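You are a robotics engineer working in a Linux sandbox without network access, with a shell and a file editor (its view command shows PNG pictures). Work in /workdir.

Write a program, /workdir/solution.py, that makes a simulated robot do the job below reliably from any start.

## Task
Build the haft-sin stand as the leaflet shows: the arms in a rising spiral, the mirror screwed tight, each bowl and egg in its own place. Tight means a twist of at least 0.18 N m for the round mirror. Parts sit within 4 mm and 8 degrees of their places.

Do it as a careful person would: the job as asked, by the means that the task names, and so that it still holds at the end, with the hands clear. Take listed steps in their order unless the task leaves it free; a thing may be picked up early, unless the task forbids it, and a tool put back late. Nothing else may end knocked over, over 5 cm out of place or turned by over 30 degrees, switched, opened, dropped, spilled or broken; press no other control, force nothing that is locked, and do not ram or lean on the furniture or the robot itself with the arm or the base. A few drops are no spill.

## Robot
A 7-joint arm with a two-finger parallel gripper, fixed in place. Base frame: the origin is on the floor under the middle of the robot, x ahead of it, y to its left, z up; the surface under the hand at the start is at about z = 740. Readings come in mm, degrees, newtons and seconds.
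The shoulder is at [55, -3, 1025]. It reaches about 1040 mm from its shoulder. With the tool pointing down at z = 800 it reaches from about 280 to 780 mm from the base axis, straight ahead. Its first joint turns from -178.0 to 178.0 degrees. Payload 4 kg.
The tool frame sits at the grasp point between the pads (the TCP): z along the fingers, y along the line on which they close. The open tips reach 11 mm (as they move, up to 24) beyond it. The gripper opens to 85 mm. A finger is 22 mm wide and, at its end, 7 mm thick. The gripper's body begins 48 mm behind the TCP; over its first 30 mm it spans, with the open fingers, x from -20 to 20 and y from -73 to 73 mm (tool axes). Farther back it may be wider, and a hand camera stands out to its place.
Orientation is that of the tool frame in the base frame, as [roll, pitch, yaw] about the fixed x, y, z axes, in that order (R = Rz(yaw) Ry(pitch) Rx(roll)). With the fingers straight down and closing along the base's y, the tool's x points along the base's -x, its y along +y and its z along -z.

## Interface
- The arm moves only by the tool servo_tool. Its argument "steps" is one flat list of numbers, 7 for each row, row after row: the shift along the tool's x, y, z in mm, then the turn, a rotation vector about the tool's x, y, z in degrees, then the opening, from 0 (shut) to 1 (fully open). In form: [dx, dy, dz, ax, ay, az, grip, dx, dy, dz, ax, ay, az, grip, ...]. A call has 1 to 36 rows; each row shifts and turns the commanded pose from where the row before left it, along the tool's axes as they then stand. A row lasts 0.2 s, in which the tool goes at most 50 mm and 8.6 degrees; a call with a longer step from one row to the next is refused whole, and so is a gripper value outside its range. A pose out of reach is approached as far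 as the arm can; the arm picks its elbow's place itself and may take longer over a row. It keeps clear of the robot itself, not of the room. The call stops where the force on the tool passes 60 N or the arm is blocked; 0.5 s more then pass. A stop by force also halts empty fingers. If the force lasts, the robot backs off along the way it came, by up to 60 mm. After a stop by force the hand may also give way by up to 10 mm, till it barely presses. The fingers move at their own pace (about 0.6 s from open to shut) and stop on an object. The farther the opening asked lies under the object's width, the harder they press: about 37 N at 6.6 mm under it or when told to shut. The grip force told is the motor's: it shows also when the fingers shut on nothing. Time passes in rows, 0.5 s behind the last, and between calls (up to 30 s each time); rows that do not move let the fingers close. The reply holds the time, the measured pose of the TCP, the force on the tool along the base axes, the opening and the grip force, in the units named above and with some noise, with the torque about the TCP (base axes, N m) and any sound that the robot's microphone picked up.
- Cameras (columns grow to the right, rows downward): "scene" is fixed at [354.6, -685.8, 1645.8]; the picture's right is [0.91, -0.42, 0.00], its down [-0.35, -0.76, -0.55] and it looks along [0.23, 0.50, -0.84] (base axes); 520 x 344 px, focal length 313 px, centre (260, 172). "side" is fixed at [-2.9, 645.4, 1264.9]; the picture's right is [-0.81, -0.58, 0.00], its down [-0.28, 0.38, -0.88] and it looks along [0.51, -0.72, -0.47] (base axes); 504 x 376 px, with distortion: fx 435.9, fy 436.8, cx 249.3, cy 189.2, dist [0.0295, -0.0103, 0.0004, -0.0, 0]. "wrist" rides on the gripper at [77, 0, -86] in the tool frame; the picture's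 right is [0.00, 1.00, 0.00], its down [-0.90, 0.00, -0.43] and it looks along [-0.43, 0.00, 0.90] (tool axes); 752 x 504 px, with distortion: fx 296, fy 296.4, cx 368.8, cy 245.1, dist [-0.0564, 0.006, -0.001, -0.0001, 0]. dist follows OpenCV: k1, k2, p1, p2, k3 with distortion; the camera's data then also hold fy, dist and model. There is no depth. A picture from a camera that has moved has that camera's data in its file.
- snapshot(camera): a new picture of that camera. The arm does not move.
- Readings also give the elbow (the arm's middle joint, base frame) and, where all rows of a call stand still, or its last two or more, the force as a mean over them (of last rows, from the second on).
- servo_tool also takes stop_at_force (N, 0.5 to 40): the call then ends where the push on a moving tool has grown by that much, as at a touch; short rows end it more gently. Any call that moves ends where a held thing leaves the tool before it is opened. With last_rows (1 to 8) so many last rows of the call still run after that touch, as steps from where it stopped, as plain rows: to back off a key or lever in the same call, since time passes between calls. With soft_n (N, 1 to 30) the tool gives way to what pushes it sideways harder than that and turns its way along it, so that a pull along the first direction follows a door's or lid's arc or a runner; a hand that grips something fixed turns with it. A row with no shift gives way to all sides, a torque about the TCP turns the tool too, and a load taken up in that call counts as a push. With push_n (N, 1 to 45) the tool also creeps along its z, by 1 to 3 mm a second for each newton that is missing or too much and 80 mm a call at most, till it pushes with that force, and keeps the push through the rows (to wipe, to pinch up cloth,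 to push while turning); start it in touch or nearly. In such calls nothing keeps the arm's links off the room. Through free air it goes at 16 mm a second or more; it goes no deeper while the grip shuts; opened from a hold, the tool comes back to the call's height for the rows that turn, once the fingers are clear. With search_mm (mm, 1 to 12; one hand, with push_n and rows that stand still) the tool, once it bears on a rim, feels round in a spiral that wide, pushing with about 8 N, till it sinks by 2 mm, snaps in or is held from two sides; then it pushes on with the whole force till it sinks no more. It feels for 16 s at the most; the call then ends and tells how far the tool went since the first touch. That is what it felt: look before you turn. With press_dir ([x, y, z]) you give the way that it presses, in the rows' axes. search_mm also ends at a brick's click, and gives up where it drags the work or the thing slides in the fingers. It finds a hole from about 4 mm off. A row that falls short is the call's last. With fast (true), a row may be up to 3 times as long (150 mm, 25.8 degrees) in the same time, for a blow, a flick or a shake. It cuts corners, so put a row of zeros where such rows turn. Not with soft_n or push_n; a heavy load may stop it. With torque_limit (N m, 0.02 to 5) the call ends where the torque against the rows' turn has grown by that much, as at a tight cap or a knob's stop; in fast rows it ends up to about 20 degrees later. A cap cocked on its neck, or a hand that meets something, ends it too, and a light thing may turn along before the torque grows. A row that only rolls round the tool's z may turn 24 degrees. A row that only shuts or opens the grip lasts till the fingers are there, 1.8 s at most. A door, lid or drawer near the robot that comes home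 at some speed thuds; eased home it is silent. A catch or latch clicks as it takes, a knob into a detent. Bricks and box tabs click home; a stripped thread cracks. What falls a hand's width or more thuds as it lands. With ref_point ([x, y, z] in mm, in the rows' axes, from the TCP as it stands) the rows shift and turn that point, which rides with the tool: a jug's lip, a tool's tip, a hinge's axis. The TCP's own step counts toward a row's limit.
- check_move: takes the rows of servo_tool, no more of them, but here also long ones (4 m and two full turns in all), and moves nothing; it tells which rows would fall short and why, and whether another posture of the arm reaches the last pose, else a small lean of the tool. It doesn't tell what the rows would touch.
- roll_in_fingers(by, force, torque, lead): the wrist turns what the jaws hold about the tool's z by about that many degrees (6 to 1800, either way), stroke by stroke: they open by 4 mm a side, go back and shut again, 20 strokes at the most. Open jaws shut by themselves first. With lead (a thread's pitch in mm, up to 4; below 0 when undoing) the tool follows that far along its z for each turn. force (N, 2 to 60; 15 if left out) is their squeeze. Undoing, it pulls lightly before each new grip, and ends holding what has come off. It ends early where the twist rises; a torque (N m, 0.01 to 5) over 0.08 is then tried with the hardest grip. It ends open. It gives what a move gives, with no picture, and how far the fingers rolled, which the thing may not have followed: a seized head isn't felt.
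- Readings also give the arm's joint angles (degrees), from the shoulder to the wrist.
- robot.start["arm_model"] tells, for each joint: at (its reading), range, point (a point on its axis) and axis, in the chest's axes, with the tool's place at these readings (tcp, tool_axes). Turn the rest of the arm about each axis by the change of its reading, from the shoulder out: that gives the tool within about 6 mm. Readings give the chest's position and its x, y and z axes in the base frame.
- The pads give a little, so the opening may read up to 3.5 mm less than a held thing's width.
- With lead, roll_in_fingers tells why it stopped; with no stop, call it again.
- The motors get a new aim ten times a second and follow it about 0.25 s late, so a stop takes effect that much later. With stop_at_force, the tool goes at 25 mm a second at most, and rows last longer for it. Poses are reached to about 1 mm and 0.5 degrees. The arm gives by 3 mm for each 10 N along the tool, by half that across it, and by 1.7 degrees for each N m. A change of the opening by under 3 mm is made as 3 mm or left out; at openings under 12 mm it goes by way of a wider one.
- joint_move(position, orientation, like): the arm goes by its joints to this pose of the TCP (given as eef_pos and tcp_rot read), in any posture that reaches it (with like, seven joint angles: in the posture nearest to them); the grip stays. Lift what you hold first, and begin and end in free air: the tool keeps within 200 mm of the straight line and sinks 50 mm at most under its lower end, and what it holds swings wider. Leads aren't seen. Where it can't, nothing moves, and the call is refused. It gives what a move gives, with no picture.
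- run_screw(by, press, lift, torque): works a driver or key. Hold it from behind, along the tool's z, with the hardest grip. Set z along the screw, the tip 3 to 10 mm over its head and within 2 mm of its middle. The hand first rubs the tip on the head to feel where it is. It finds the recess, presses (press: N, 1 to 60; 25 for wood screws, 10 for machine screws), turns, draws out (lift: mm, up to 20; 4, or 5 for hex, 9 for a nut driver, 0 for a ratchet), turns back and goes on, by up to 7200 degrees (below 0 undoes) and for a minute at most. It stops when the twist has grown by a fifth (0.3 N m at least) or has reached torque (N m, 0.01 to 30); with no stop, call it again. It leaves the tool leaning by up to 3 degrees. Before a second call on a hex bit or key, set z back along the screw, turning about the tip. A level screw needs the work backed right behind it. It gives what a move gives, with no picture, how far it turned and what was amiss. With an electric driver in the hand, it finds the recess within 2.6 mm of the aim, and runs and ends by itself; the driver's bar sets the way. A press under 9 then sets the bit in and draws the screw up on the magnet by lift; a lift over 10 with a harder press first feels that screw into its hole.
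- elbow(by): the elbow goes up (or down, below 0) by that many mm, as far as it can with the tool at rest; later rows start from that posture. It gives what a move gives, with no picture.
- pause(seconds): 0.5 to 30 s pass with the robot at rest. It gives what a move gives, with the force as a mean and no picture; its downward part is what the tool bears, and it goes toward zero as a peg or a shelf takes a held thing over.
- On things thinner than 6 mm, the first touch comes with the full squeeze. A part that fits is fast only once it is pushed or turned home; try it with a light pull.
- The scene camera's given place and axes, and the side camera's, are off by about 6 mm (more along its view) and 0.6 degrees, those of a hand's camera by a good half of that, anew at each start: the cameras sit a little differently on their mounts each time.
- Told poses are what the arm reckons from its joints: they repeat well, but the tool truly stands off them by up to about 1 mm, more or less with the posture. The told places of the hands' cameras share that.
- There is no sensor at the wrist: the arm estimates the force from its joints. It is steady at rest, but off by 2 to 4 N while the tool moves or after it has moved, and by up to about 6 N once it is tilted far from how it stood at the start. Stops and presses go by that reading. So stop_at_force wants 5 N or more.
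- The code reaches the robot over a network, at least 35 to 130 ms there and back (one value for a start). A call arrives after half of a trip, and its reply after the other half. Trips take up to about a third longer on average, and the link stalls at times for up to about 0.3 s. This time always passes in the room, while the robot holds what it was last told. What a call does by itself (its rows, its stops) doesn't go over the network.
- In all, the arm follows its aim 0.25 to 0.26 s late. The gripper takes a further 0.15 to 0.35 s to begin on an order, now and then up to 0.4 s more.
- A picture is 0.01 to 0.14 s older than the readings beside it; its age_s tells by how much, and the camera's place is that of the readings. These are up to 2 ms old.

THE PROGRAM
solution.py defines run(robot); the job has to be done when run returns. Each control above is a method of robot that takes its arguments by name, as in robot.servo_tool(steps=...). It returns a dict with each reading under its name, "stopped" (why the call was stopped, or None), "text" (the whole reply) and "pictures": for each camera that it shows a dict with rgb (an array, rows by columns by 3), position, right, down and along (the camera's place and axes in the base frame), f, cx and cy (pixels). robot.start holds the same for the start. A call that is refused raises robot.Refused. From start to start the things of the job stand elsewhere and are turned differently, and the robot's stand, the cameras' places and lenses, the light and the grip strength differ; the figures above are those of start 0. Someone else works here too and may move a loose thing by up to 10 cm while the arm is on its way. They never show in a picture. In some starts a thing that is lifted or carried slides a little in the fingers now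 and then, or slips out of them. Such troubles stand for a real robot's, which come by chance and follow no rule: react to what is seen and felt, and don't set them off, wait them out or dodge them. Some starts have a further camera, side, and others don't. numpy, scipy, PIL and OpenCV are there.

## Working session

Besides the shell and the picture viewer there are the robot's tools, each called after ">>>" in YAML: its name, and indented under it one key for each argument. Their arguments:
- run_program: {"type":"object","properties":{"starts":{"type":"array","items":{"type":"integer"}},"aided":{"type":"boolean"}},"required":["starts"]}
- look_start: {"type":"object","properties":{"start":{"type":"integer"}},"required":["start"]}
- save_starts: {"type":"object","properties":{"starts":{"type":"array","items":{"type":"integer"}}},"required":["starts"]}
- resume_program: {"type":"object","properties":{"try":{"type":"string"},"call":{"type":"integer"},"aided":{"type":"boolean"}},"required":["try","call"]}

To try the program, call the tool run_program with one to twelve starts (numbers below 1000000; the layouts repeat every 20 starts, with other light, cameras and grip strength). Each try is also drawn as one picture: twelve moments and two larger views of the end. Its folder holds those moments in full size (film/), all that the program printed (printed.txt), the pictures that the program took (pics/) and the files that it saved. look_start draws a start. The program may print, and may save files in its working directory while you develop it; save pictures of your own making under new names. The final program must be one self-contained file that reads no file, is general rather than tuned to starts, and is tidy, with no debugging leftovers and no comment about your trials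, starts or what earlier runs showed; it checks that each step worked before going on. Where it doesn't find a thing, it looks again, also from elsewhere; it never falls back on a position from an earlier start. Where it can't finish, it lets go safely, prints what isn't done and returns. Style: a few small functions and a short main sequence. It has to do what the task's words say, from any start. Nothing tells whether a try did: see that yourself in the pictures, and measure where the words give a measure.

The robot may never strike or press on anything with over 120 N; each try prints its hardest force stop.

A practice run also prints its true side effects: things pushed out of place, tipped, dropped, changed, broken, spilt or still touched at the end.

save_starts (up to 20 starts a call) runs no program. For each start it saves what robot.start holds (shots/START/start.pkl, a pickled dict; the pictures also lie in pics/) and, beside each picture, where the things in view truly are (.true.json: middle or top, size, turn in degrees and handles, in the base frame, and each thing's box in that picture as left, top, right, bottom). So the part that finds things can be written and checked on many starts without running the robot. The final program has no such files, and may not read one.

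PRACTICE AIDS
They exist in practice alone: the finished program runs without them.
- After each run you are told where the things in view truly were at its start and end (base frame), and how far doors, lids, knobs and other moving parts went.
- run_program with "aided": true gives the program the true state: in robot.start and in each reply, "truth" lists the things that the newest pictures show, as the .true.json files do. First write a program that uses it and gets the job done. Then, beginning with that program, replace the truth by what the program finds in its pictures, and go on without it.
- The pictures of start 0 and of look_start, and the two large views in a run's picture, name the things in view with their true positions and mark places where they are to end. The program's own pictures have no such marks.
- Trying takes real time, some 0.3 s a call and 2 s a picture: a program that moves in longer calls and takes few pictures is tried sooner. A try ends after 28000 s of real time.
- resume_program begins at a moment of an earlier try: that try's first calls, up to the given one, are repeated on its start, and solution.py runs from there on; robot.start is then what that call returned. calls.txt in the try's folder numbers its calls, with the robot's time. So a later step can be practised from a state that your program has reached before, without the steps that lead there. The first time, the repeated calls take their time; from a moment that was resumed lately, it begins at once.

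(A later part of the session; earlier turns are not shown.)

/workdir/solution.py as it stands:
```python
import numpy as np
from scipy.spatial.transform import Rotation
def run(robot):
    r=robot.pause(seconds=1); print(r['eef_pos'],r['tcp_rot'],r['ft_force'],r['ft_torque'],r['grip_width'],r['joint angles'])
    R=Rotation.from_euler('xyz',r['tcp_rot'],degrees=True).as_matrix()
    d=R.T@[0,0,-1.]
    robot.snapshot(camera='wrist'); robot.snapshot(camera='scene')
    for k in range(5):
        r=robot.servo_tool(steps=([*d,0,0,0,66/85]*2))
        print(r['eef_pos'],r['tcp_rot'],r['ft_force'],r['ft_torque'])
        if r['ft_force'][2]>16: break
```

View /workdir/dev/a.png

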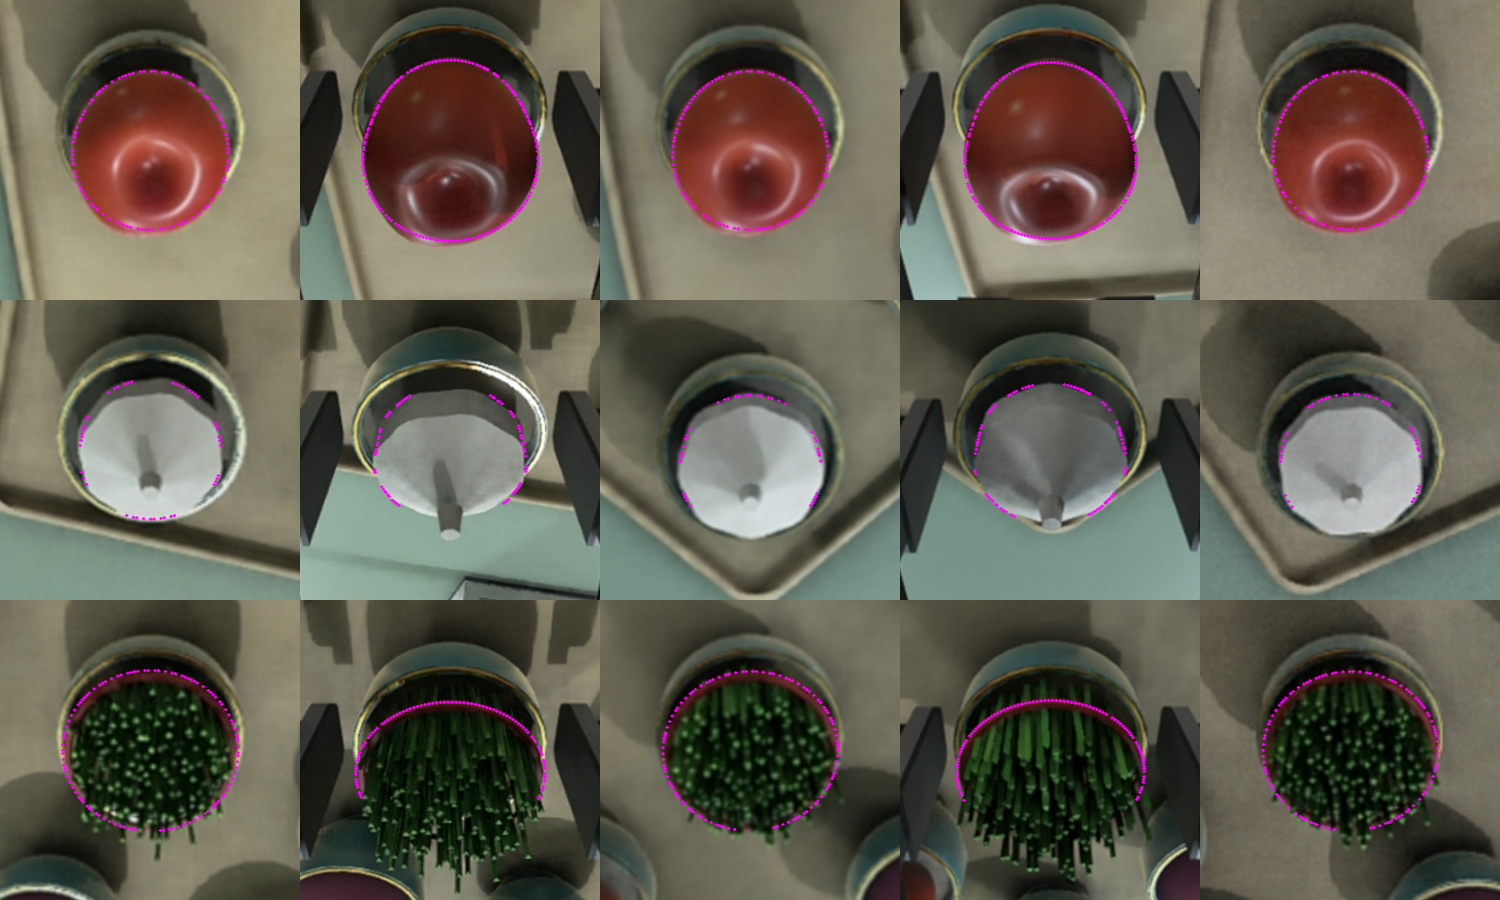

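```bash
cd /workdir; cat dev/build.sh; wc dev/src/*; cat dev/src/a_geometry.py dev/src/b_hand.py dev/src/c_parts.py
```

```text
#!/bin/bash
cd /workdir; cat dev/src/*.py > solution.py
if [ "$1" = final ]; then sed -i '/#D$/d' solution.py; fi
python -m py_compile solution.py && wc -l solution.py; rm -rf __pycache__
   88   404  2965 dev/src/a_geometry.py
  137   854  6804 dev/src/b_hand.py
  102   740  4709 dev/src/c_parts.py
  203  1201  9556 dev/src/d_vision.py
  141   879  7401 dev/src/e_scene.py
  318  1835 16143 dev/src/f_job.py
  989  5913 47578 total
"""Builds the haft-sin stand: seven arms in a spiral, the mirror, seven bowls and four eggs.

Everything is found with the wrist camera, by fitting the outlines of the parts to its pictures.
Lengths are in mm and angles in degrees. A pose is a 4 x 4 matrix; a part's origin is at its foot.
"""
from dataclasses import dataclass
from functools import lru_cache

import cv2
import numpy as np
from numpy.linalg import inv, norm
from scipy.optimize import least_squares, linear_sum_assignment
from scipy.spatial.transform import Rotation

# The leaflet: the bowls from the lowest arm up, and each egg's hole across the front of the base.
BOWLS = ["sprouts", "samanu", "senjed", "garlic", "apple", "sumac", "coins"]
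EGG_HOLES = {"yellow egg": -23, "blue egg": 23, "red egg": -69, "pink egg": 69}
COLOURS = {"sprouts": (10, -15, 14), "samanu": (31, 1, 13), "senjed": (26, 23, 28), "garlic": (48, -2, 3),
           "apple": (25, 37, 26), "sumac": (18, 18, -2), "coins": (32, 0, 38), "yellow egg": (45, -5, 55),
           "blue egg": (21, 17, -46), "red egg": (22, 40, 23), "pink egg": (39, 26, -6)}  # 0.6 L, a, b

TABLE, TRAY, TRANSIT = 740.0, 746.0, 1010.0  # heights
UP = np.array([0.0, 0.0, 1.0])


class Trouble(Exception):
    """A step did not work."""


# ---------------------------------------------------------------- geometry

def unit(deg):
    a = np.radians(deg)
    return np.stack([np.cos(a), np.sin(a), 0 * a], -1)


def wrap(deg):
    return (deg + 180) % 360 - 180


def heading(v):
    return np.degrees(np.arctan2(v[1], v[0]))


def turn(axes, deg):
    return Rotation.from_euler(axes, deg, degrees=True).as_matrix()


def frame(position, rotation=np.eye(3)):
    pose = np.eye(4)
    pose[:3, :3], pose[:3, 3] = rotation, position
    return pose


def upright(x, y, z, yaw=0.0):
    return frame([x, y, z], turn("z", yaw))


def lifted(pose, height):
    return frame(height * UP) @ pose


def nudge(change):
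    """The pose for a shift and a rotation vector."""
    return frame(change[:3], Rotation.from_rotvec(change[3:], degrees=True).as_matrix())


def change_between(first, second):
    way = inv(first) @ second
    return np.r_[way[:3, 3], Rotation.from_matrix(way[:3, :3]).as_rotvec(degrees=True)]


def pointing(yaw, lean=0.0):
    """The tool down, with its camera toward yaw and its fingertips swung that way by lean."""
    return turn("xyz", [180, -lean, yaw])


def apply(pose, points):
    return points @ pose[:3, :3].T + pose[:3, 3]


def clearance(points, solids):
    """Least distance, up to 15, from points to cylinders (x, y, radius, bottom, top) or the room under them."""
    points = points[points[:, 2] < solids[:, 4].max(initial=0) + 15]
    side = np.hypot(points[:, :1] - solids[:, 0], points[:, 1:2] - solids[:, 1]) - solids[:, 2]
    over = points[:, 2:] - solids[:, 4]
    outside = np.hypot(np.maximum(side, 0), np.maximum(over, 0))
    return (outside + np.minimum(np.maximum(side, over), 0)).min(initial=15)

# ---------------------------------------------------------------- the hand

def tip_reach(width):
    """How far the fingertips stand beyond the TCP at this opening."""
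    return np.sqrt(57 ** 2 - (width / 2 - 5.2) ** 2) - 32.3


def box(low, high, step):
    axes = [np.linspace(a, b, int(np.ceil((b - a) / step)) + 1) for a, b in zip(low, high)]
    points = np.stack(np.meshgrid(*axes), -1).reshape(-1, 3)
    return points[((points == low) | (points == high)).any(1)]


@lru_cache
def finger_boxes(width):
    g, t = width / 2, tip_reach(width)
    boxes = [box([-11, g, t - 38], [11, g + 7, t], 6), box([-11, g + 7, t - 38], [11, g + 14, t - 6], 8),
             box([-19.5, g, t - 56], [19.5, g + 15, t - 38], 10)]
    for y, z in np.linspace([g + 31, t - 41], [71, -92], 7):
        boxes.append(box([-14, y - 16, z], [14, y, z], 8))
    return boxes + [b * [1, -1, 1] for b in boxes]


@lru_cache
def hand_points(width):
    """Points on the fingers, the palm, the camera and the wrist, in the tool frame."""
    body = [box([-20, -40, -95], [20, 40, -48], 12), box([-55, -16, -128], [-32, 16, -82], 12),
            box([64, -15, -122], [100, 15, -82], 12), box([38, 0, -125], [64, 0, -105], 10),
            box([40, -47, -170], [82, 47, -128], 20)]
    wrist = [38 * unit(np.arange(0, 360, 20)) - z * UP for z in (92, 110, 140, 180, 230)]
    return np.vstack(finger_boxes(width) + body + wrist)


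class Hand:
    """Moves the arm and keeps its last readings."""

    def __init__(self, robot):
        self.robot, self.opening = robot, 85.0
        model = robot.start["arm_model"]
        joints, tcp = np.array(model["point"]), np.array(model["tcp"])
        shoulder = np.r_[joints[0, :2], joints[1, 2]]
        wrist = tcp + np.dot(joints[5] - tcp, model["axis"][6]) * np.array(model["axis"][6])
        self.upper, self.fore, self.wrist = norm(joints[3] - shoulder), norm(wrist - joints[3]), norm(tcp - wrist)
        self.shoulder = shoulder + robot.start["chest position"]
        self.read(robot.start)

    def read(self, reply):
        self.reply, self.width = reply, reply["grip_width"]
        self.pose = frame(reply["eef_pos"], turn("xyz", reply["tcp_rot"]))
        return not reply["stopped"]

    def polar(self, pose):
        """Radius, azimuth and height about the first joint, then roll, pitch and yaw from the azimuth."""
        v = pose[:3, 3] - self.shoulder
        roll, pitch, yaw = Rotation.from_matrix(pose[:3, :3]).as_euler("xyz", degrees=True)
        return np.array([norm(v[:2]), heading(v), pose[2, 3], roll % 360, pitch, wrap(yaw - heading(v))])

    def from_polar(self, radius, azimuth, z, roll=180, pitch=0, yaw=0):
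        position = self.shoulder * [1, 1, 0] + radius * unit(azimuth) + z * UP
        return frame(position, turn("xyz", [roll, pitch, yaw + azimuth]))

    def posture(self, pose, spare=5.0):
        """Joint angles with the elbow straight up, or None where the pose is out of range."""
        v = pose[:3, 3] - self.wrist * pose[:3, 2] - self.shoulder
        far, a, b = norm(v), self.upper, self.fore
        if not 260 < far < a + b - spare:
            return None
        elbow = np.arccos((far ** 2 - a ** 2 - b ** 2) / (2 * a * b))
        lift = np.arctan2(norm(v[:2]), v[2]) - np.arctan2(b * np.sin(elbow), a + b * np.cos(elbow))
        forearm = turn("ZY", [heading(v), np.degrees(lift + elbow)])
        roll, bend, spin = Rotation.from_matrix(forearm.T @ pose[:3, :3]).as_euler("ZYZ", degrees=True)
        angles = [heading(v), np.degrees(lift), 0.0, np.degrees(elbow), -roll, bend, wrap(180 - spin)]
        return [float(a) for a in angles] if bend < 115 - spare and abs(angles[6]) < 173 - spare else None

    def eased(self, pose):
        """The pose, with the wrist tipped toward the robot as far as it takes to reach it."""
        v = pose[:3, 3] - self.shoulder
        tips = Rotation.from_rotvec(np.outer(np.arange(0, 50, 0.5), unit(heading(v) - 90)), degrees=True)
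        far = norm(v - self.wrist * tips.apply(pose[:3, 2].copy()), axis=1)
        if far.min() > self.upper + self.fore - 2.5:
            raise Trouble("a pose is out of reach")
        return frame(pose[:3, 3], tips[np.argmax(far < self.upper + self.fore - 2.5)].as_matrix() @ pose[:3, :3])

    def servo(self, rows, **options):
        steps = [float(v) for row in rows for v in (*row, self.opening / 85)]
        return self.read(self.robot.servo_tool(steps=steps, **options))

    def slide(self, goal, step=25.0, **options):
        """A straight move to a pose; False if it was stopped on the way."""
        back = self.pose[:3, 3] - goal[:3, 3]
        swing = change_between(self.eased(frame(back) @ goal), self.pose)
        count = int(np.clip(np.ceil(max(norm(back) / step, norm(swing) / 4)), 1, 36))
        poses = [self.eased(frame(t * back) @ goal) @ nudge(t * swing) for t in np.linspace(1, 0, count + 1)]
        return self.servo([change_between(a, b) for a, b in zip(poses, poses[1:])], **options)

    def expect(self, done):
        if not done:
            raise Trouble(f"a move was stopped ({self.reply['stopped']})")

    def fly(self, pose):
        """One move by the joints, which keeps the elbow up."""
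        pose = self.eased(pose)
        angles = Rotation.from_matrix(pose[:3, :3]).as_euler("xyz", degrees=True).tolist()
        like = self.posture(pose, 1.5)
        try:
            done = self.read(self.robot.joint_move(position=pose[:3, 3].tolist(), orientation=angles, like=like)
                             ) if like else self.slide(pose)
        except self.robot.Refused:
            done = self.slide(pose)
        self.expect(done)

    def travel(self, goal, height=TRANSIT):
        """Straight up to this height of the TCP, across, and gently down to the goal."""
        if self.pose[2, 3] < height - 5:
            self.expect(self.slide(lifted(self.pose, height - self.pose[2, 3])))
        route = [self.polar(self.pose), self.polar(lifted(goal, max(0, height - goal[2, 3])))]
        if abs(route[1][5] - route[0][5]) > 45:
            route[1:1] = [np.r_[min(p[0], 480), p[1:]] for p in route]
        for a, b in zip(route, route[1:]):
            count = int(np.ceil(np.max(abs(b - a) / [150, 25, 120, 20, 25, 70]) - 0.01))
            for point in np.linspace(a, b, count + 1)[1:]:
                self.fly(self.from_polar(*point))
        if goal[2, 3] < height:
            self.expect(self.slide(goal, stop_at_force=14))

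    def jaws(self, width):
        self.opening = width
        self.servo([[0] * 6])

    def rest(self):
        self.read(self.robot.pause(seconds=0.5))
        return self.reply

    def twist(self, samples):
        """The mean torque about the vertical, at rest."""
        return np.mean([self.rest()["ft_torque"][2] for _ in range(samples)])


# ---------------------------------------------------------------- the parts

@dataclass(eq=False)
class Shape:
    edges: np.ndarray  # points, normals and, along creases, tangents
    solids: list       # upright cylinders that enclose it: x, y, radius, bottom, top
    circles: list      # level circles by which it is spotted: x, y, z, radius
    turns: range       # the headings at which it looks different
    pinch: tuple = ()  # x and z where the pads touch it, and how far the fingertips go beyond that
    width: float = 0   # its width there
    gap: float = 0     # the opening with which the fingers come and go
    floor: float = TRAY


@dataclass(eq=False)
class Part:
    name: str
    shape: Shape
    pose: np.ndarray
    placed: bool = False

    def solids(self):
        local = np.array(self.shape.solids, float)
        foot = apply(self.pose, local[:, [0, 1, 3]])
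        return np.c_[foot[:, :2], local[:, 2], foot[:, 2], foot[:, 2] + local[:, 4] - local[:, 3]]


def crease(points, normals=UP):
    """A sharp edge along the points, seen where a face with these normals would be."""
    return np.stack([points, normals + 0 * points, np.gradient(points, axis=0)])


def line(start, end, normal=UP):
    return crease(np.linspace(start, end, int(norm(np.subtract(end, start))) + 1), np.array(normal))


def circle(x, y, z, radius, outward=0, upward=1, gap=None):
    """A level round edge, with a gap for a bar toward that heading."""
    out = unit(np.linspace(0, 360, int(7 * radius)))
    edge = crease([x, y, z] + radius * out, outward * out + upward * UP)
    return edge if gap is None else edge[:, out @ unit(gap) < np.cos(6.5 / radius)]


def polygon(corners):
    return [line(a, b)[:, 2:-2] for a, b in zip(corners, np.roll(corners, -1, 0))]


def lathe(radii, heights):
    """A smooth surface of revolution."""
    length = np.r_[0, np.cumsum(np.hypot(np.diff(radii), np.diff(heights)))]
    r, z = (np.interp(np.arange(0, length[-1], 0.8), length, v)[:, None, None] for v in (radii, heights))
    out = unit(np.arange(0, 360, 3))
    normals = (np.gradient(z, axis=0) * out - np.gradient(r, axis=0) * UP).reshape(-1, 3)
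    points = (r * out + z * UP).reshape(-1, 3)
    return np.stack([points, normals / norm(normals, axis=1, keepdims=True), 0 * points])


def base_shape():
    """The marble slab, with its post at the origin and the holes toward x."""
    circles = [(0, 0, 22, 26)] + [(137, y, 22, 12.5) for y in EGG_HOLES.values()]
    edges = polygon([(-60, -95, 22), (160, -95, 22), (160, 95, 22), (-60, 95, 22)]) + [circle(*c) for c in circles]
    solids = [(0, 0, 24, 22, 36), (0, 0, 11, 36, 133), (0, 0, 3, 133, 147)]
    return Shape(np.hstack(edges), solids, circles[::4], range(0, 360, 3), floor=TABLE)


def arm_shape():
    """A ring arm, with its seven-sided hub at the origin and its ring toward x."""
    edges = polygon(11.3 * unit((np.arange(7) + 0.5) * 360 / 7) + 14 * UP)
    edges += [circle(82, 0, 14, 18.2), circle(82, 0, 0, 18.2, -1, 0)]
    for z, top in (14, 1), (0, 0):
        edges += [circle(0, 0, z, 17, 1 - top, top, gap=0), circle(82, 0, z, 23.5, 1 - top, top, gap=180)]
        edges += [line((19, y, z), (57, y, z), UP if top else (0, y, 0)) for y in (-5, 5)]
    solids = [(0, 0, 17, 0, 14), (82, 0, 23.5, 0, 14)] + [(x, 0, 5.5, 0, 14) for x in range(20, 60, 6)]
    return Shape(np.hstack(edges), solids, [(82, 0, 14, 21)], range(0, 360, 3), (43, 9, 7.5), 10, 28)


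def mirror_shape():
    """The socket, and over it the disc, which faces along y."""
    t = np.radians(np.arange(-90, 91, 10))
    rim = lathe(24 + 3 * np.cos(t), 3 * np.sin(t))[..., [0, 2, 1]]
    rim[0] += 52 * UP
    edges = [rim[:, rim[0, :, 2] > 38], lathe([14, 14], [0, 18]), circle(0, 0, 18, 14), circle(0, 0, 0, 14, 1, 0)]
    solids = [(0, 0, 14, 0, 28)] + [(x, 0, 5, 28, 52 + np.sqrt(28 ** 2 - x ** 2)) for x in range(-24, 25, 6)]
    return Shape(np.hstack(edges), solids, [(0, 0, 18, 14)], range(0, 180, 5), (0, 13, 5), 28, 48)


def bowl_shape():
    edges = [lathe([20.5, 23.2, 25.6, 27.3, 28], [7, 10, 14, 19, 24]), circle(0, 0, 33.7, 26.8, 1, 1.5)]
    solids = [(0, 0, 28, 0, 34), (0, 0, 22, 34, 54), (0, 0, 16, 54, 61)]
    return Shape(np.hstack(edges), solids, [(0, 0, 33, 26.8)], range(1), (0, 27, 6), 56, 66)


def egg_shape():
    t = np.radians(np.arange(45, 181, 5))
    edges = [lathe(17.25 * np.sin(t) * (1 + 0.11 * np.cos(t)), 31.4 - 24 * np.cos(t)), circle(0, 0, 0, 11, 1, -0.35)]
    solids = [(0, 0, 17.5, 0, 45), (0, 0, 12, 45, 55)]
    return Shape(np.hstack(edges), solids, [(0, 0, 30, 17.5)], range(1), (0, 29, 9), 35, 44)


BASE, ARM, MIRROR, BOWL, EGG = base_shape(), arm_shape(), mirror_shape(), bowl_shape(), egg_shape()
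```

```bash
cd /workdir; cat dev/src/d_vision.py dev/src/e_scene.py
```

```text
# ---------------------------------------------------------------- seeing

def sample(image, pixels):
    """The image at pixels given as column + 1j * row."""
    at = np.atleast_2d(pixels)
    if not at.size:
        return np.zeros(pixels.shape + image.shape[2:])
    values = cv2.remap(image, at.real.astype(np.float32), at.imag.astype(np.float32), cv2.INTER_LINEAR)
    return values.reshape(pixels.shape + image.shape[2:])


def edge_field(lab):
    """For each pixel the doubled angle of its edge's normal, as a vector that fades where there is no edge."""
    gx, gy = (cv2.Sobel(lab, -1, *order, scale=1 / 8) for order in ((1, 0), (0, 1)))
    xx, yy, xy = (cv2.GaussianBlur(product.sum(2), (0, 0), 0.7) for product in (gx * gx, gy * gy, gx * gy))
    return np.dstack([xx - yy, 2 * xy]) / (xx + yy + 2.5)[..., None]


class Eye:
    """The wrist camera; mount is how it stands off its told pose."""

    def __init__(self, hand):
        self.hand, self.mount = hand, np.eye(4)

    def look(self):
        self.hand.rest()
        picture = self.hand.robot.snapshot(camera="wrist")["pictures"]["wrist"]
        return View(self, picture, self.hand.pose, self.hand.width)


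class View:
    """One picture of the wrist camera, with the hand masked out."""

    def __init__(self, eye, picture, tool, width):
        self.eye, self.lens, self.tool = eye, picture, tool
        axes = Rotation.from_matrix(np.array([picture[k] for k in ("right", "down", "along")]).T)
        self.told = frame(picture["position"], axes.as_matrix())
        lab = cv2.cvtColor(np.float32(picture["rgb"]) / 255, cv2.COLOR_RGB2Lab)
        self.lab = cv2.GaussianBlur(lab * np.float32([0.6, 1, 1]), (0, 0), 0.6)
        self.field = edge_field(self.lab)
        self.free = np.zeros(lab.shape[:2], np.uint8)
        self.free[5:-5, 5:-5] = 1
        for points in finger_boxes(round(width)) + [box([-20, -40, -75], [20, 40, -48], 80)]:
            self.cover(apply(tool, points))
        self.beside_hand = self.free.copy()

    @property
    def pose(self):
        return self.told @ self.eye.mount

    def project(self, points):
        pose, lens = self.pose, self.lens
        q = (points - pose[:3, 3]) @ pose[:3, :3]
        w = (q[..., 0] + 1j * q[..., 1]) / np.maximum(q[..., 2], 0.2 * norm(q, axis=-1))
        k1, k2, p1, p2, k3 = lens.get("dist", [0] * 5)
        rr = abs(w) ** 2
        w = w * (1 + rr * (k1 + rr * (k2 + rr * k3))) + 2 * (p2 + 1j * p1) * rr + (p2 - 1j * p1) * w ** 2
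        return lens["f"] * w.real + lens["cx"] - 0.5 + 1j * (lens.get("fy", lens["f"]) * w.imag + lens["cy"] - 0.5)

    def cover(self, points):
        pixels = self.project(points)
        cv2.fillConvexPoly(self.free, cv2.convexHull(np.int32(np.c_[pixels.real, pixels.imag])), 0)

    def behind(self, parts):
        """Masks these parts out, too, and no others."""
        self.free, ring = self.beside_hand.copy(), unit(np.arange(0, 360, 20))
        for part in parts:
            for x, y, radius, *heights in part.shape.solids:
                self.cover(apply(part.pose, np.vstack([[x, y, z] + (radius + 2) * ring for z in heights])))
        return self

    def outline(self, shape, pose):
        """Which of the shape's points show as edges, with their pixels and their normals in the picture."""
        points, normals, tangents = shape.edges
        sight = points - apply(inv(pose), self.pose[:3, 3])
        facing = (normals * sight).sum(1) / norm(sight, axis=1)
        sharp = tangents.any(1)
        seen = np.flatnonzero(np.where(sharp, facing < 0, abs(facing) < 0.05))
        tangents = np.where(sharp[seen, None], tangents[seen], np.cross(normals[seen], sight[seen]) / 500)
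        pixels, ahead = self.project(apply(pose, np.array([points[seen], points[seen] + 0.2 * tangents])))
        keep = np.unique(pixels.real // 2.5 + 1j * (pixels.imag // 2.5), return_index=True)[1]
        keep = keep[sample(self.free, pixels[keep]) > 0]
        return seen[keep], pixels[keep], 1j * np.exp(1j * np.angle(ahead - pixels))[keep]

    def match(self, shape, pose, reach):
        """The outline's points, the edges found for them within reach pixels, and their normals."""
        seen, pixels, normals = self.outline(shape, pose)
        offsets = np.arange(-reach - 0.5, reach + 0.51, 0.25)

        def profile(shift):
            return sample(self.lab, pixels[:, None] + (offsets + shift) * normals[:, None])

        strength = norm(profile(0.5) - profile(-0.5), axis=2)
        if shape is BOWL:  # its rim is a thin gold line on blue
            half = np.clip(550 / norm(pose[:3, 3] - self.pose[:3, 3]), 1.5, 4)
            gold = (profile(0) - np.maximum(profile(half), profile(-half)))[..., 2]
            strength = np.where(shape.edges[2, seen].any(1, keepdims=True), gold, strength)
        best = (strength * np.exp(-0.5 * (offsets / reach) ** 2)).argmax(1)
        strength = strength * (abs(offsets - offsets[best, None]) < 1.1)
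        weight = np.maximum(strength - 0.7 * strength.max(1, keepdims=True), 1e-9)
        shift = weight @ offsets / weight.sum(1)
        keep = (strength.max(1) > 2) & (abs(shift) < reach)
        return shape.edges[0, seen[keep]], (pixels + shift * normals)[keep], normals[keep]


def support(views, shape, pose):
    """How well the pictures' edges follow the outline: near 0 for chance, 1 at best."""
    scores = [np.zeros(5)]
    for view in views:
        _, pixels, normals = view.outline(shape, pose)
        scores.append((sample(view.field, pixels) @ [1, -1j] * normals ** 2).real)
    return np.concatenate(scores).mean()


LEVEL = (10, 10, 0, 0, 0, 10)


def fit(views, shape, pose, play=LEVEL, reaches=(4, 2.5, 1.5), mount=False):
    """The pose that lays the outline on the pictures' edges.

    play: the expected errors along and about the part's axes. With mount, the camera's is fitted too.
    """
    eye, scale = views[0].eye, np.r_[play, mount * np.array([4, 4, 7, 0.4, 0.4, 0.4])]
    scale[5] *= len(shape.turns) > 1
    first_mount, x = eye.mount, np.zeros(np.count_nonzero(scale))

    def posed(x):
        change = np.zeros(12)
        change[scale > 0] = x * scale[scale > 0]
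        if mount:
            eye.mount = first_mount @ nudge(change[6:])
        return pose @ nudge(change[:6])

    def misses(x):
        guess = posed(x)
        return np.concatenate([0.5 * x] + [((view.project(apply(guess, points)) - found) / normals).real
                                           for view, (points, found, normals) in zip(views, matches)])

    for reach in reaches:
        matches = [view.match(shape, posed(x), reach) for view in views]
        x = least_squares(misses, x, loss="cauchy", f_scale=reach / 4, xtol=1e-3, ftol=1e-4, max_nfev=15).x
    return posed(x)


def best_fit(views, shape, poses, play=LEVEL, reaches=(4, 2.5, 1.5)):
    """Fits from the likeliest of several poses; gives the support and the pose."""
    pose = fit(views, shape, max(poses, key=lambda p: support(views, shape, p)), play, reaches)
    return support(views, shape, pose), pose


def around(pose, span, step=1.5):
    """Level shifts of a pose."""
    shifts = np.arange(-span, span + 0.1, step)
    return [frame([x, y, 0]) @ pose for x in shifts for y in shifts]


def showing(views, point, count=3):
    """The views that show a point best: unhidden, from near and from above."""
    def cost(view):
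        ray = view.pose[:3, 3] - point
        return norm(ray) ** 3 / ray[2] ** 2
    ring = point + 25 * unit(np.arange(0, 360, 60))
    return sorted((v for v in views if sample(v.free, v.project(ring)).all()), key=cost)[:count]


def circle_centres(views, z, radius, count, step=1.5):
    """The likeliest centres of level circles of this radius at this height."""
    eyes = np.array([view.pose[:2, 3] for view in views])
    xs, ys = (np.arange(low - 420, high + 420, step) for low, high in zip(eyes.min(0), eyes.max(0)))
    grid = np.stack(np.meshgrid(xs, ys, [z]), -1)[:, :, 0]
    total, weights = 0, 0.1
    for view in views:
        pixels, ray = view.project(grid), view.pose[:3, 3] - grid
        weight = sample(view.free, pixels) * (ray[..., 2] / norm(ray, axis=2)) ** 4
        total = total + weight[..., None] * edge_field(sample(view.lab, pixels))
        weights = weights + weight
    field = np.float32(total / weights[..., None])
    span = step * np.arange(-radius // step - 3, radius // step + 5)
    w = span + 1j * span[:, None]
    kernel = np.exp(2j * np.angle(w) - 0.5 * ((abs(w) - radius) / 1.5) ** 2)
    score = cv2.filter2D(field[..., 0], -1, kernel.real) + cv2.filter2D(field[..., 1], -1, kernel.imag)
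    peaks = score == cv2.dilate(score, np.ones((15, 15)))
    return grid[peaks][np.argsort(-score[peaks])[:count]]


def search(views, shape, count):
    """Poses at which the shape may be, each with its support, the best first."""
    found = []
    for *spot, radius in shape.circles:
        for centre in circle_centres(views, shape.floor + spot[2], radius, count):
            near = showing(views, centre)
            if near:
                poses = [upright(*centre, yaw) @ frame(-np.array(spot)) for yaw in shape.turns]
                found.append(best_fit(near, shape, poses))
    return sorted(found, key=lambda item: -item[0])


def colour(views, pose):
    """The colour of an egg, or of what is in a bowl."""
    spots = apply(pose, np.vstack([r * unit(np.arange(0, 360, 15)) for r in (5, 9, 12)]) + 37 * UP)
    return np.median(np.vstack([sample(v.lab, v.project(spots)) for v in showing(views, spots.mean(0))]), 0)


# ---------------------------------------------------------------- where the parts are

class Scene:
    """Finds the parts and keeps their poses. A loose part that is not found has the pose None."""

    def __init__(self, hand):
        self.hand, self.eye = hand, Eye(hand)
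        self.base = Part("base", BASE, None)
        self.arms = [Part("an arm", ARM, None) for _ in BOWLS]
        self.mirror = Part("the mirror", MIRROR, None)
        self.bowls = [Part(name, BOWL, None) for name in BOWLS]
        self.eggs = [Part(name, EGG, None) for name in EGG_HOLES]
        self.parts = [*self.arms, self.mirror, *self.bowls, *self.eggs]

    def known(self, without=None):
        return [p for p in [self.base, *self.parts] if p.pose is not None and p is not without]

    def solids(self, without, near):
        solids = np.vstack([p.solids() for p in self.known(without)])
        return solids[norm(solids[:, :2] - near[:2], axis=1) < 190]

    def room(self, part, pose):
        """How far the part would keep from the others at this pose."""
        mine, others = Part("", part.shape, pose).solids(), self.solids(part, pose[:3, 3])
        return (norm(mine[:, None, :2] - others[:, :2], axis=2) - mine[:, 2:3] - others[:, 2]).min(initial=50)

    def survey(self, radius):
        """Pictures of the whole table in front of the robot."""
        azimuths = np.linspace(-60, 100, 9) + (radius - 500) / 8
        views = []
        for k in range(9)[::1 if self.hand.polar(self.hand.pose)[1] < 20 else -1]:
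            self.hand.travel(self.hand.from_polar(radius, azimuths[k], 1080, pitch=(-5, -30)[k % 2]), 1080)
            views.append(self.eye.look())
        return views

    def views_of_stand(self, ahead, height, stations):
        """Pictures of a point of the stand from stations: the hand's yaw, its lean and its distance."""
        point, views = apply(self.base.pose, np.array([ahead, 0, height])), []
        for yaw, lean, distance in stations:
            rotation = pointing(heading(point - self.hand.shoulder) + yaw, lean)
            self.hand.travel(frame(point - rotation @ [30, 0, distance], rotation))
            views.append(self.eye.look())
        return views

    def move_stand(self, pose):
        for part in self.parts:
            if part.placed:
                part.pose = pose @ inv(self.base.pose) @ part.pose
        self.base.pose = pose

    def calibrate(self, views):
        """Finds the base, and by its outline how the camera sits on the hand."""
        trials = []
        for _, pose in search(views, BASE, 20)[:5]:
            self.eye.mount, near = np.eye(4), showing(views, pose[:3, 3], 4)
            if near:
                pose = fit(near, BASE, pose, reaches=(8, 6, 4, 2.5, 1.5), mount=True)
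                trials.append((support(near, BASE, pose), pose, self.eye.mount, near))
        print("D base", np.round([t[0] for t in trials], 2))  #D
        score, pose, self.eye.mount, near = max(trials, key=lambda trial: trial[0], default=[0] * 4)
        if score < 0.6:
            self.eye.mount = np.eye(4)
            return False
        self.base.pose = pose
        near += self.views_of_stand(70, 22, [(0, 15, 260), (80, 0, 190), (155, 10, 200), (0, 0, 190),
                                             (-80, 0, 190), (-155, 10, 300), (-90, 20, 300)])
        self.base.pose = fit(near, BASE, pose, reaches=(8, 6, 4, 2.5, 1.5, 1.5), mount=True)
        print("D calibrated", xy(self.base.pose), change_between(np.eye(4), self.eye.mount), round(support(near, BASE, self.base.pose), 2))  #D
        return True

    def find_base(self, views):
        if self.base.pose is None:
            return self.calibrate(views)
        score, pose = max(search(views, BASE, 20), key=lambda item: item[0], default=(0, None))
        print("D base", round(score, 2), change_between(self.base.pose, pose))  #D
        if score > 0.45:
            self.move_stand(pose)
        return score > 0.45

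    def check_base(self, views):
        """Measures the base anew, as far as it shows; it has to be about where it was."""
        views = [view.behind(self.known()) for view in views]
        count = sum(len(view.outline(BASE, self.base.pose)[0]) for view in views)
        if count > 60:
            score, pose = best_fit(views, BASE, [self.base.pose], (0.08, 0.08, 0, 0, 0, 0.04))
            loose, moved = best_fit(views, BASE, [pose], (2, 2, 0, 0, 0, 0.7), (6, 4, 2.5, 1.5))
            print("D   base", count, round(score, 2), change_between(self.base.pose, pose)[[0, 1, 5]], round(loose, 2), change_between(self.base.pose, moved)[[0, 1, 5]])  #D
            if score < max(0.4, loose - 0.15):
                raise Trouble("the base is not where it was")
            self.move_stand(pose)

    def find_loose(self, views, parts):
        """Finds these parts, all of one shape; bowls and eggs are told apart by their colours."""
        shape, found = parts[0].shape, []
        for score, pose in search(views, shape, 30):
            if score > 0.36 and len(found) < len(parts) and self.room(parts[0], pose) > -4:
                parts[-1 - len(found)].pose = pose
                found.append(pose)
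                print("D", parts[0].name[-3:], round(score, 2), xy(pose), end="; ")  #D
        print()  #D
        if found and parts[0].name in COLOURS:
            misfit = np.array([[norm(colour(views, pose) - COLOURS[p.name]) for pose in found] for p in parts])
            for part in parts:
                part.pose = None
            for i, j in zip(*linear_sum_assignment(misfit ** 2)):
                parts[i].pose = found[j] if misfit[i, j] < 24 else None
                print("D", parts[i].name, round(misfit[i, j]), end="; ")  #D
            print()  #D

    def find_all(self):
        """Looks for the base and all loose parts, from further places while any is missing."""
        views, seen = [], False
        for radius in (500, 580, 420):
            views += self.survey(radius)
            seen = seen or self.find_base(views)
            loose = [p for p in self.parts if not p.placed]
            for part in loose:
                part.pose = None
            for shape in (ARM, EGG, BOWL, MIRROR) if seen else ():
                if any(p.shape is shape for p in loose):
                    self.find_loose(views, [p for p in loose if p.shape is shape])
            if seen and all(p.pose is not None for p in loose):
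                return
        if not seen:
            raise Trouble("the base is not to be seen")

    def measure_arms(self):
        """The arms have some play on the post, so their rings are measured once they are clamped."""
        views = self.views_of_stand(0, 90, [(0, 10, 200), (90, 10, 200), (0, 0, 230), (-90, 10, 200)])
        self.move_stand(fit([view.behind(self.known()) for view in views], BASE, self.base.pose, reaches=(8, 4, 2.5, 1.5)))
        self.check_base(views)
        for arm in self.arms:
            above = [p for p in self.parts if p.placed and p.pose[2, 3] > arm.pose[2, 3] + 5]
            score, pose = best_fit([view.behind(above) for view in views], ARM, [arm.pose], (1, 1, 0, 0, 1, 4),
                                   (8, 4, 2.5, 1.5))
            print("D arm", round(score, 2), change_between(arm.pose, pose))  #D
            if score < 0.3:
                raise Trouble("an arm is not in its place")
            arm.pose = pose
```

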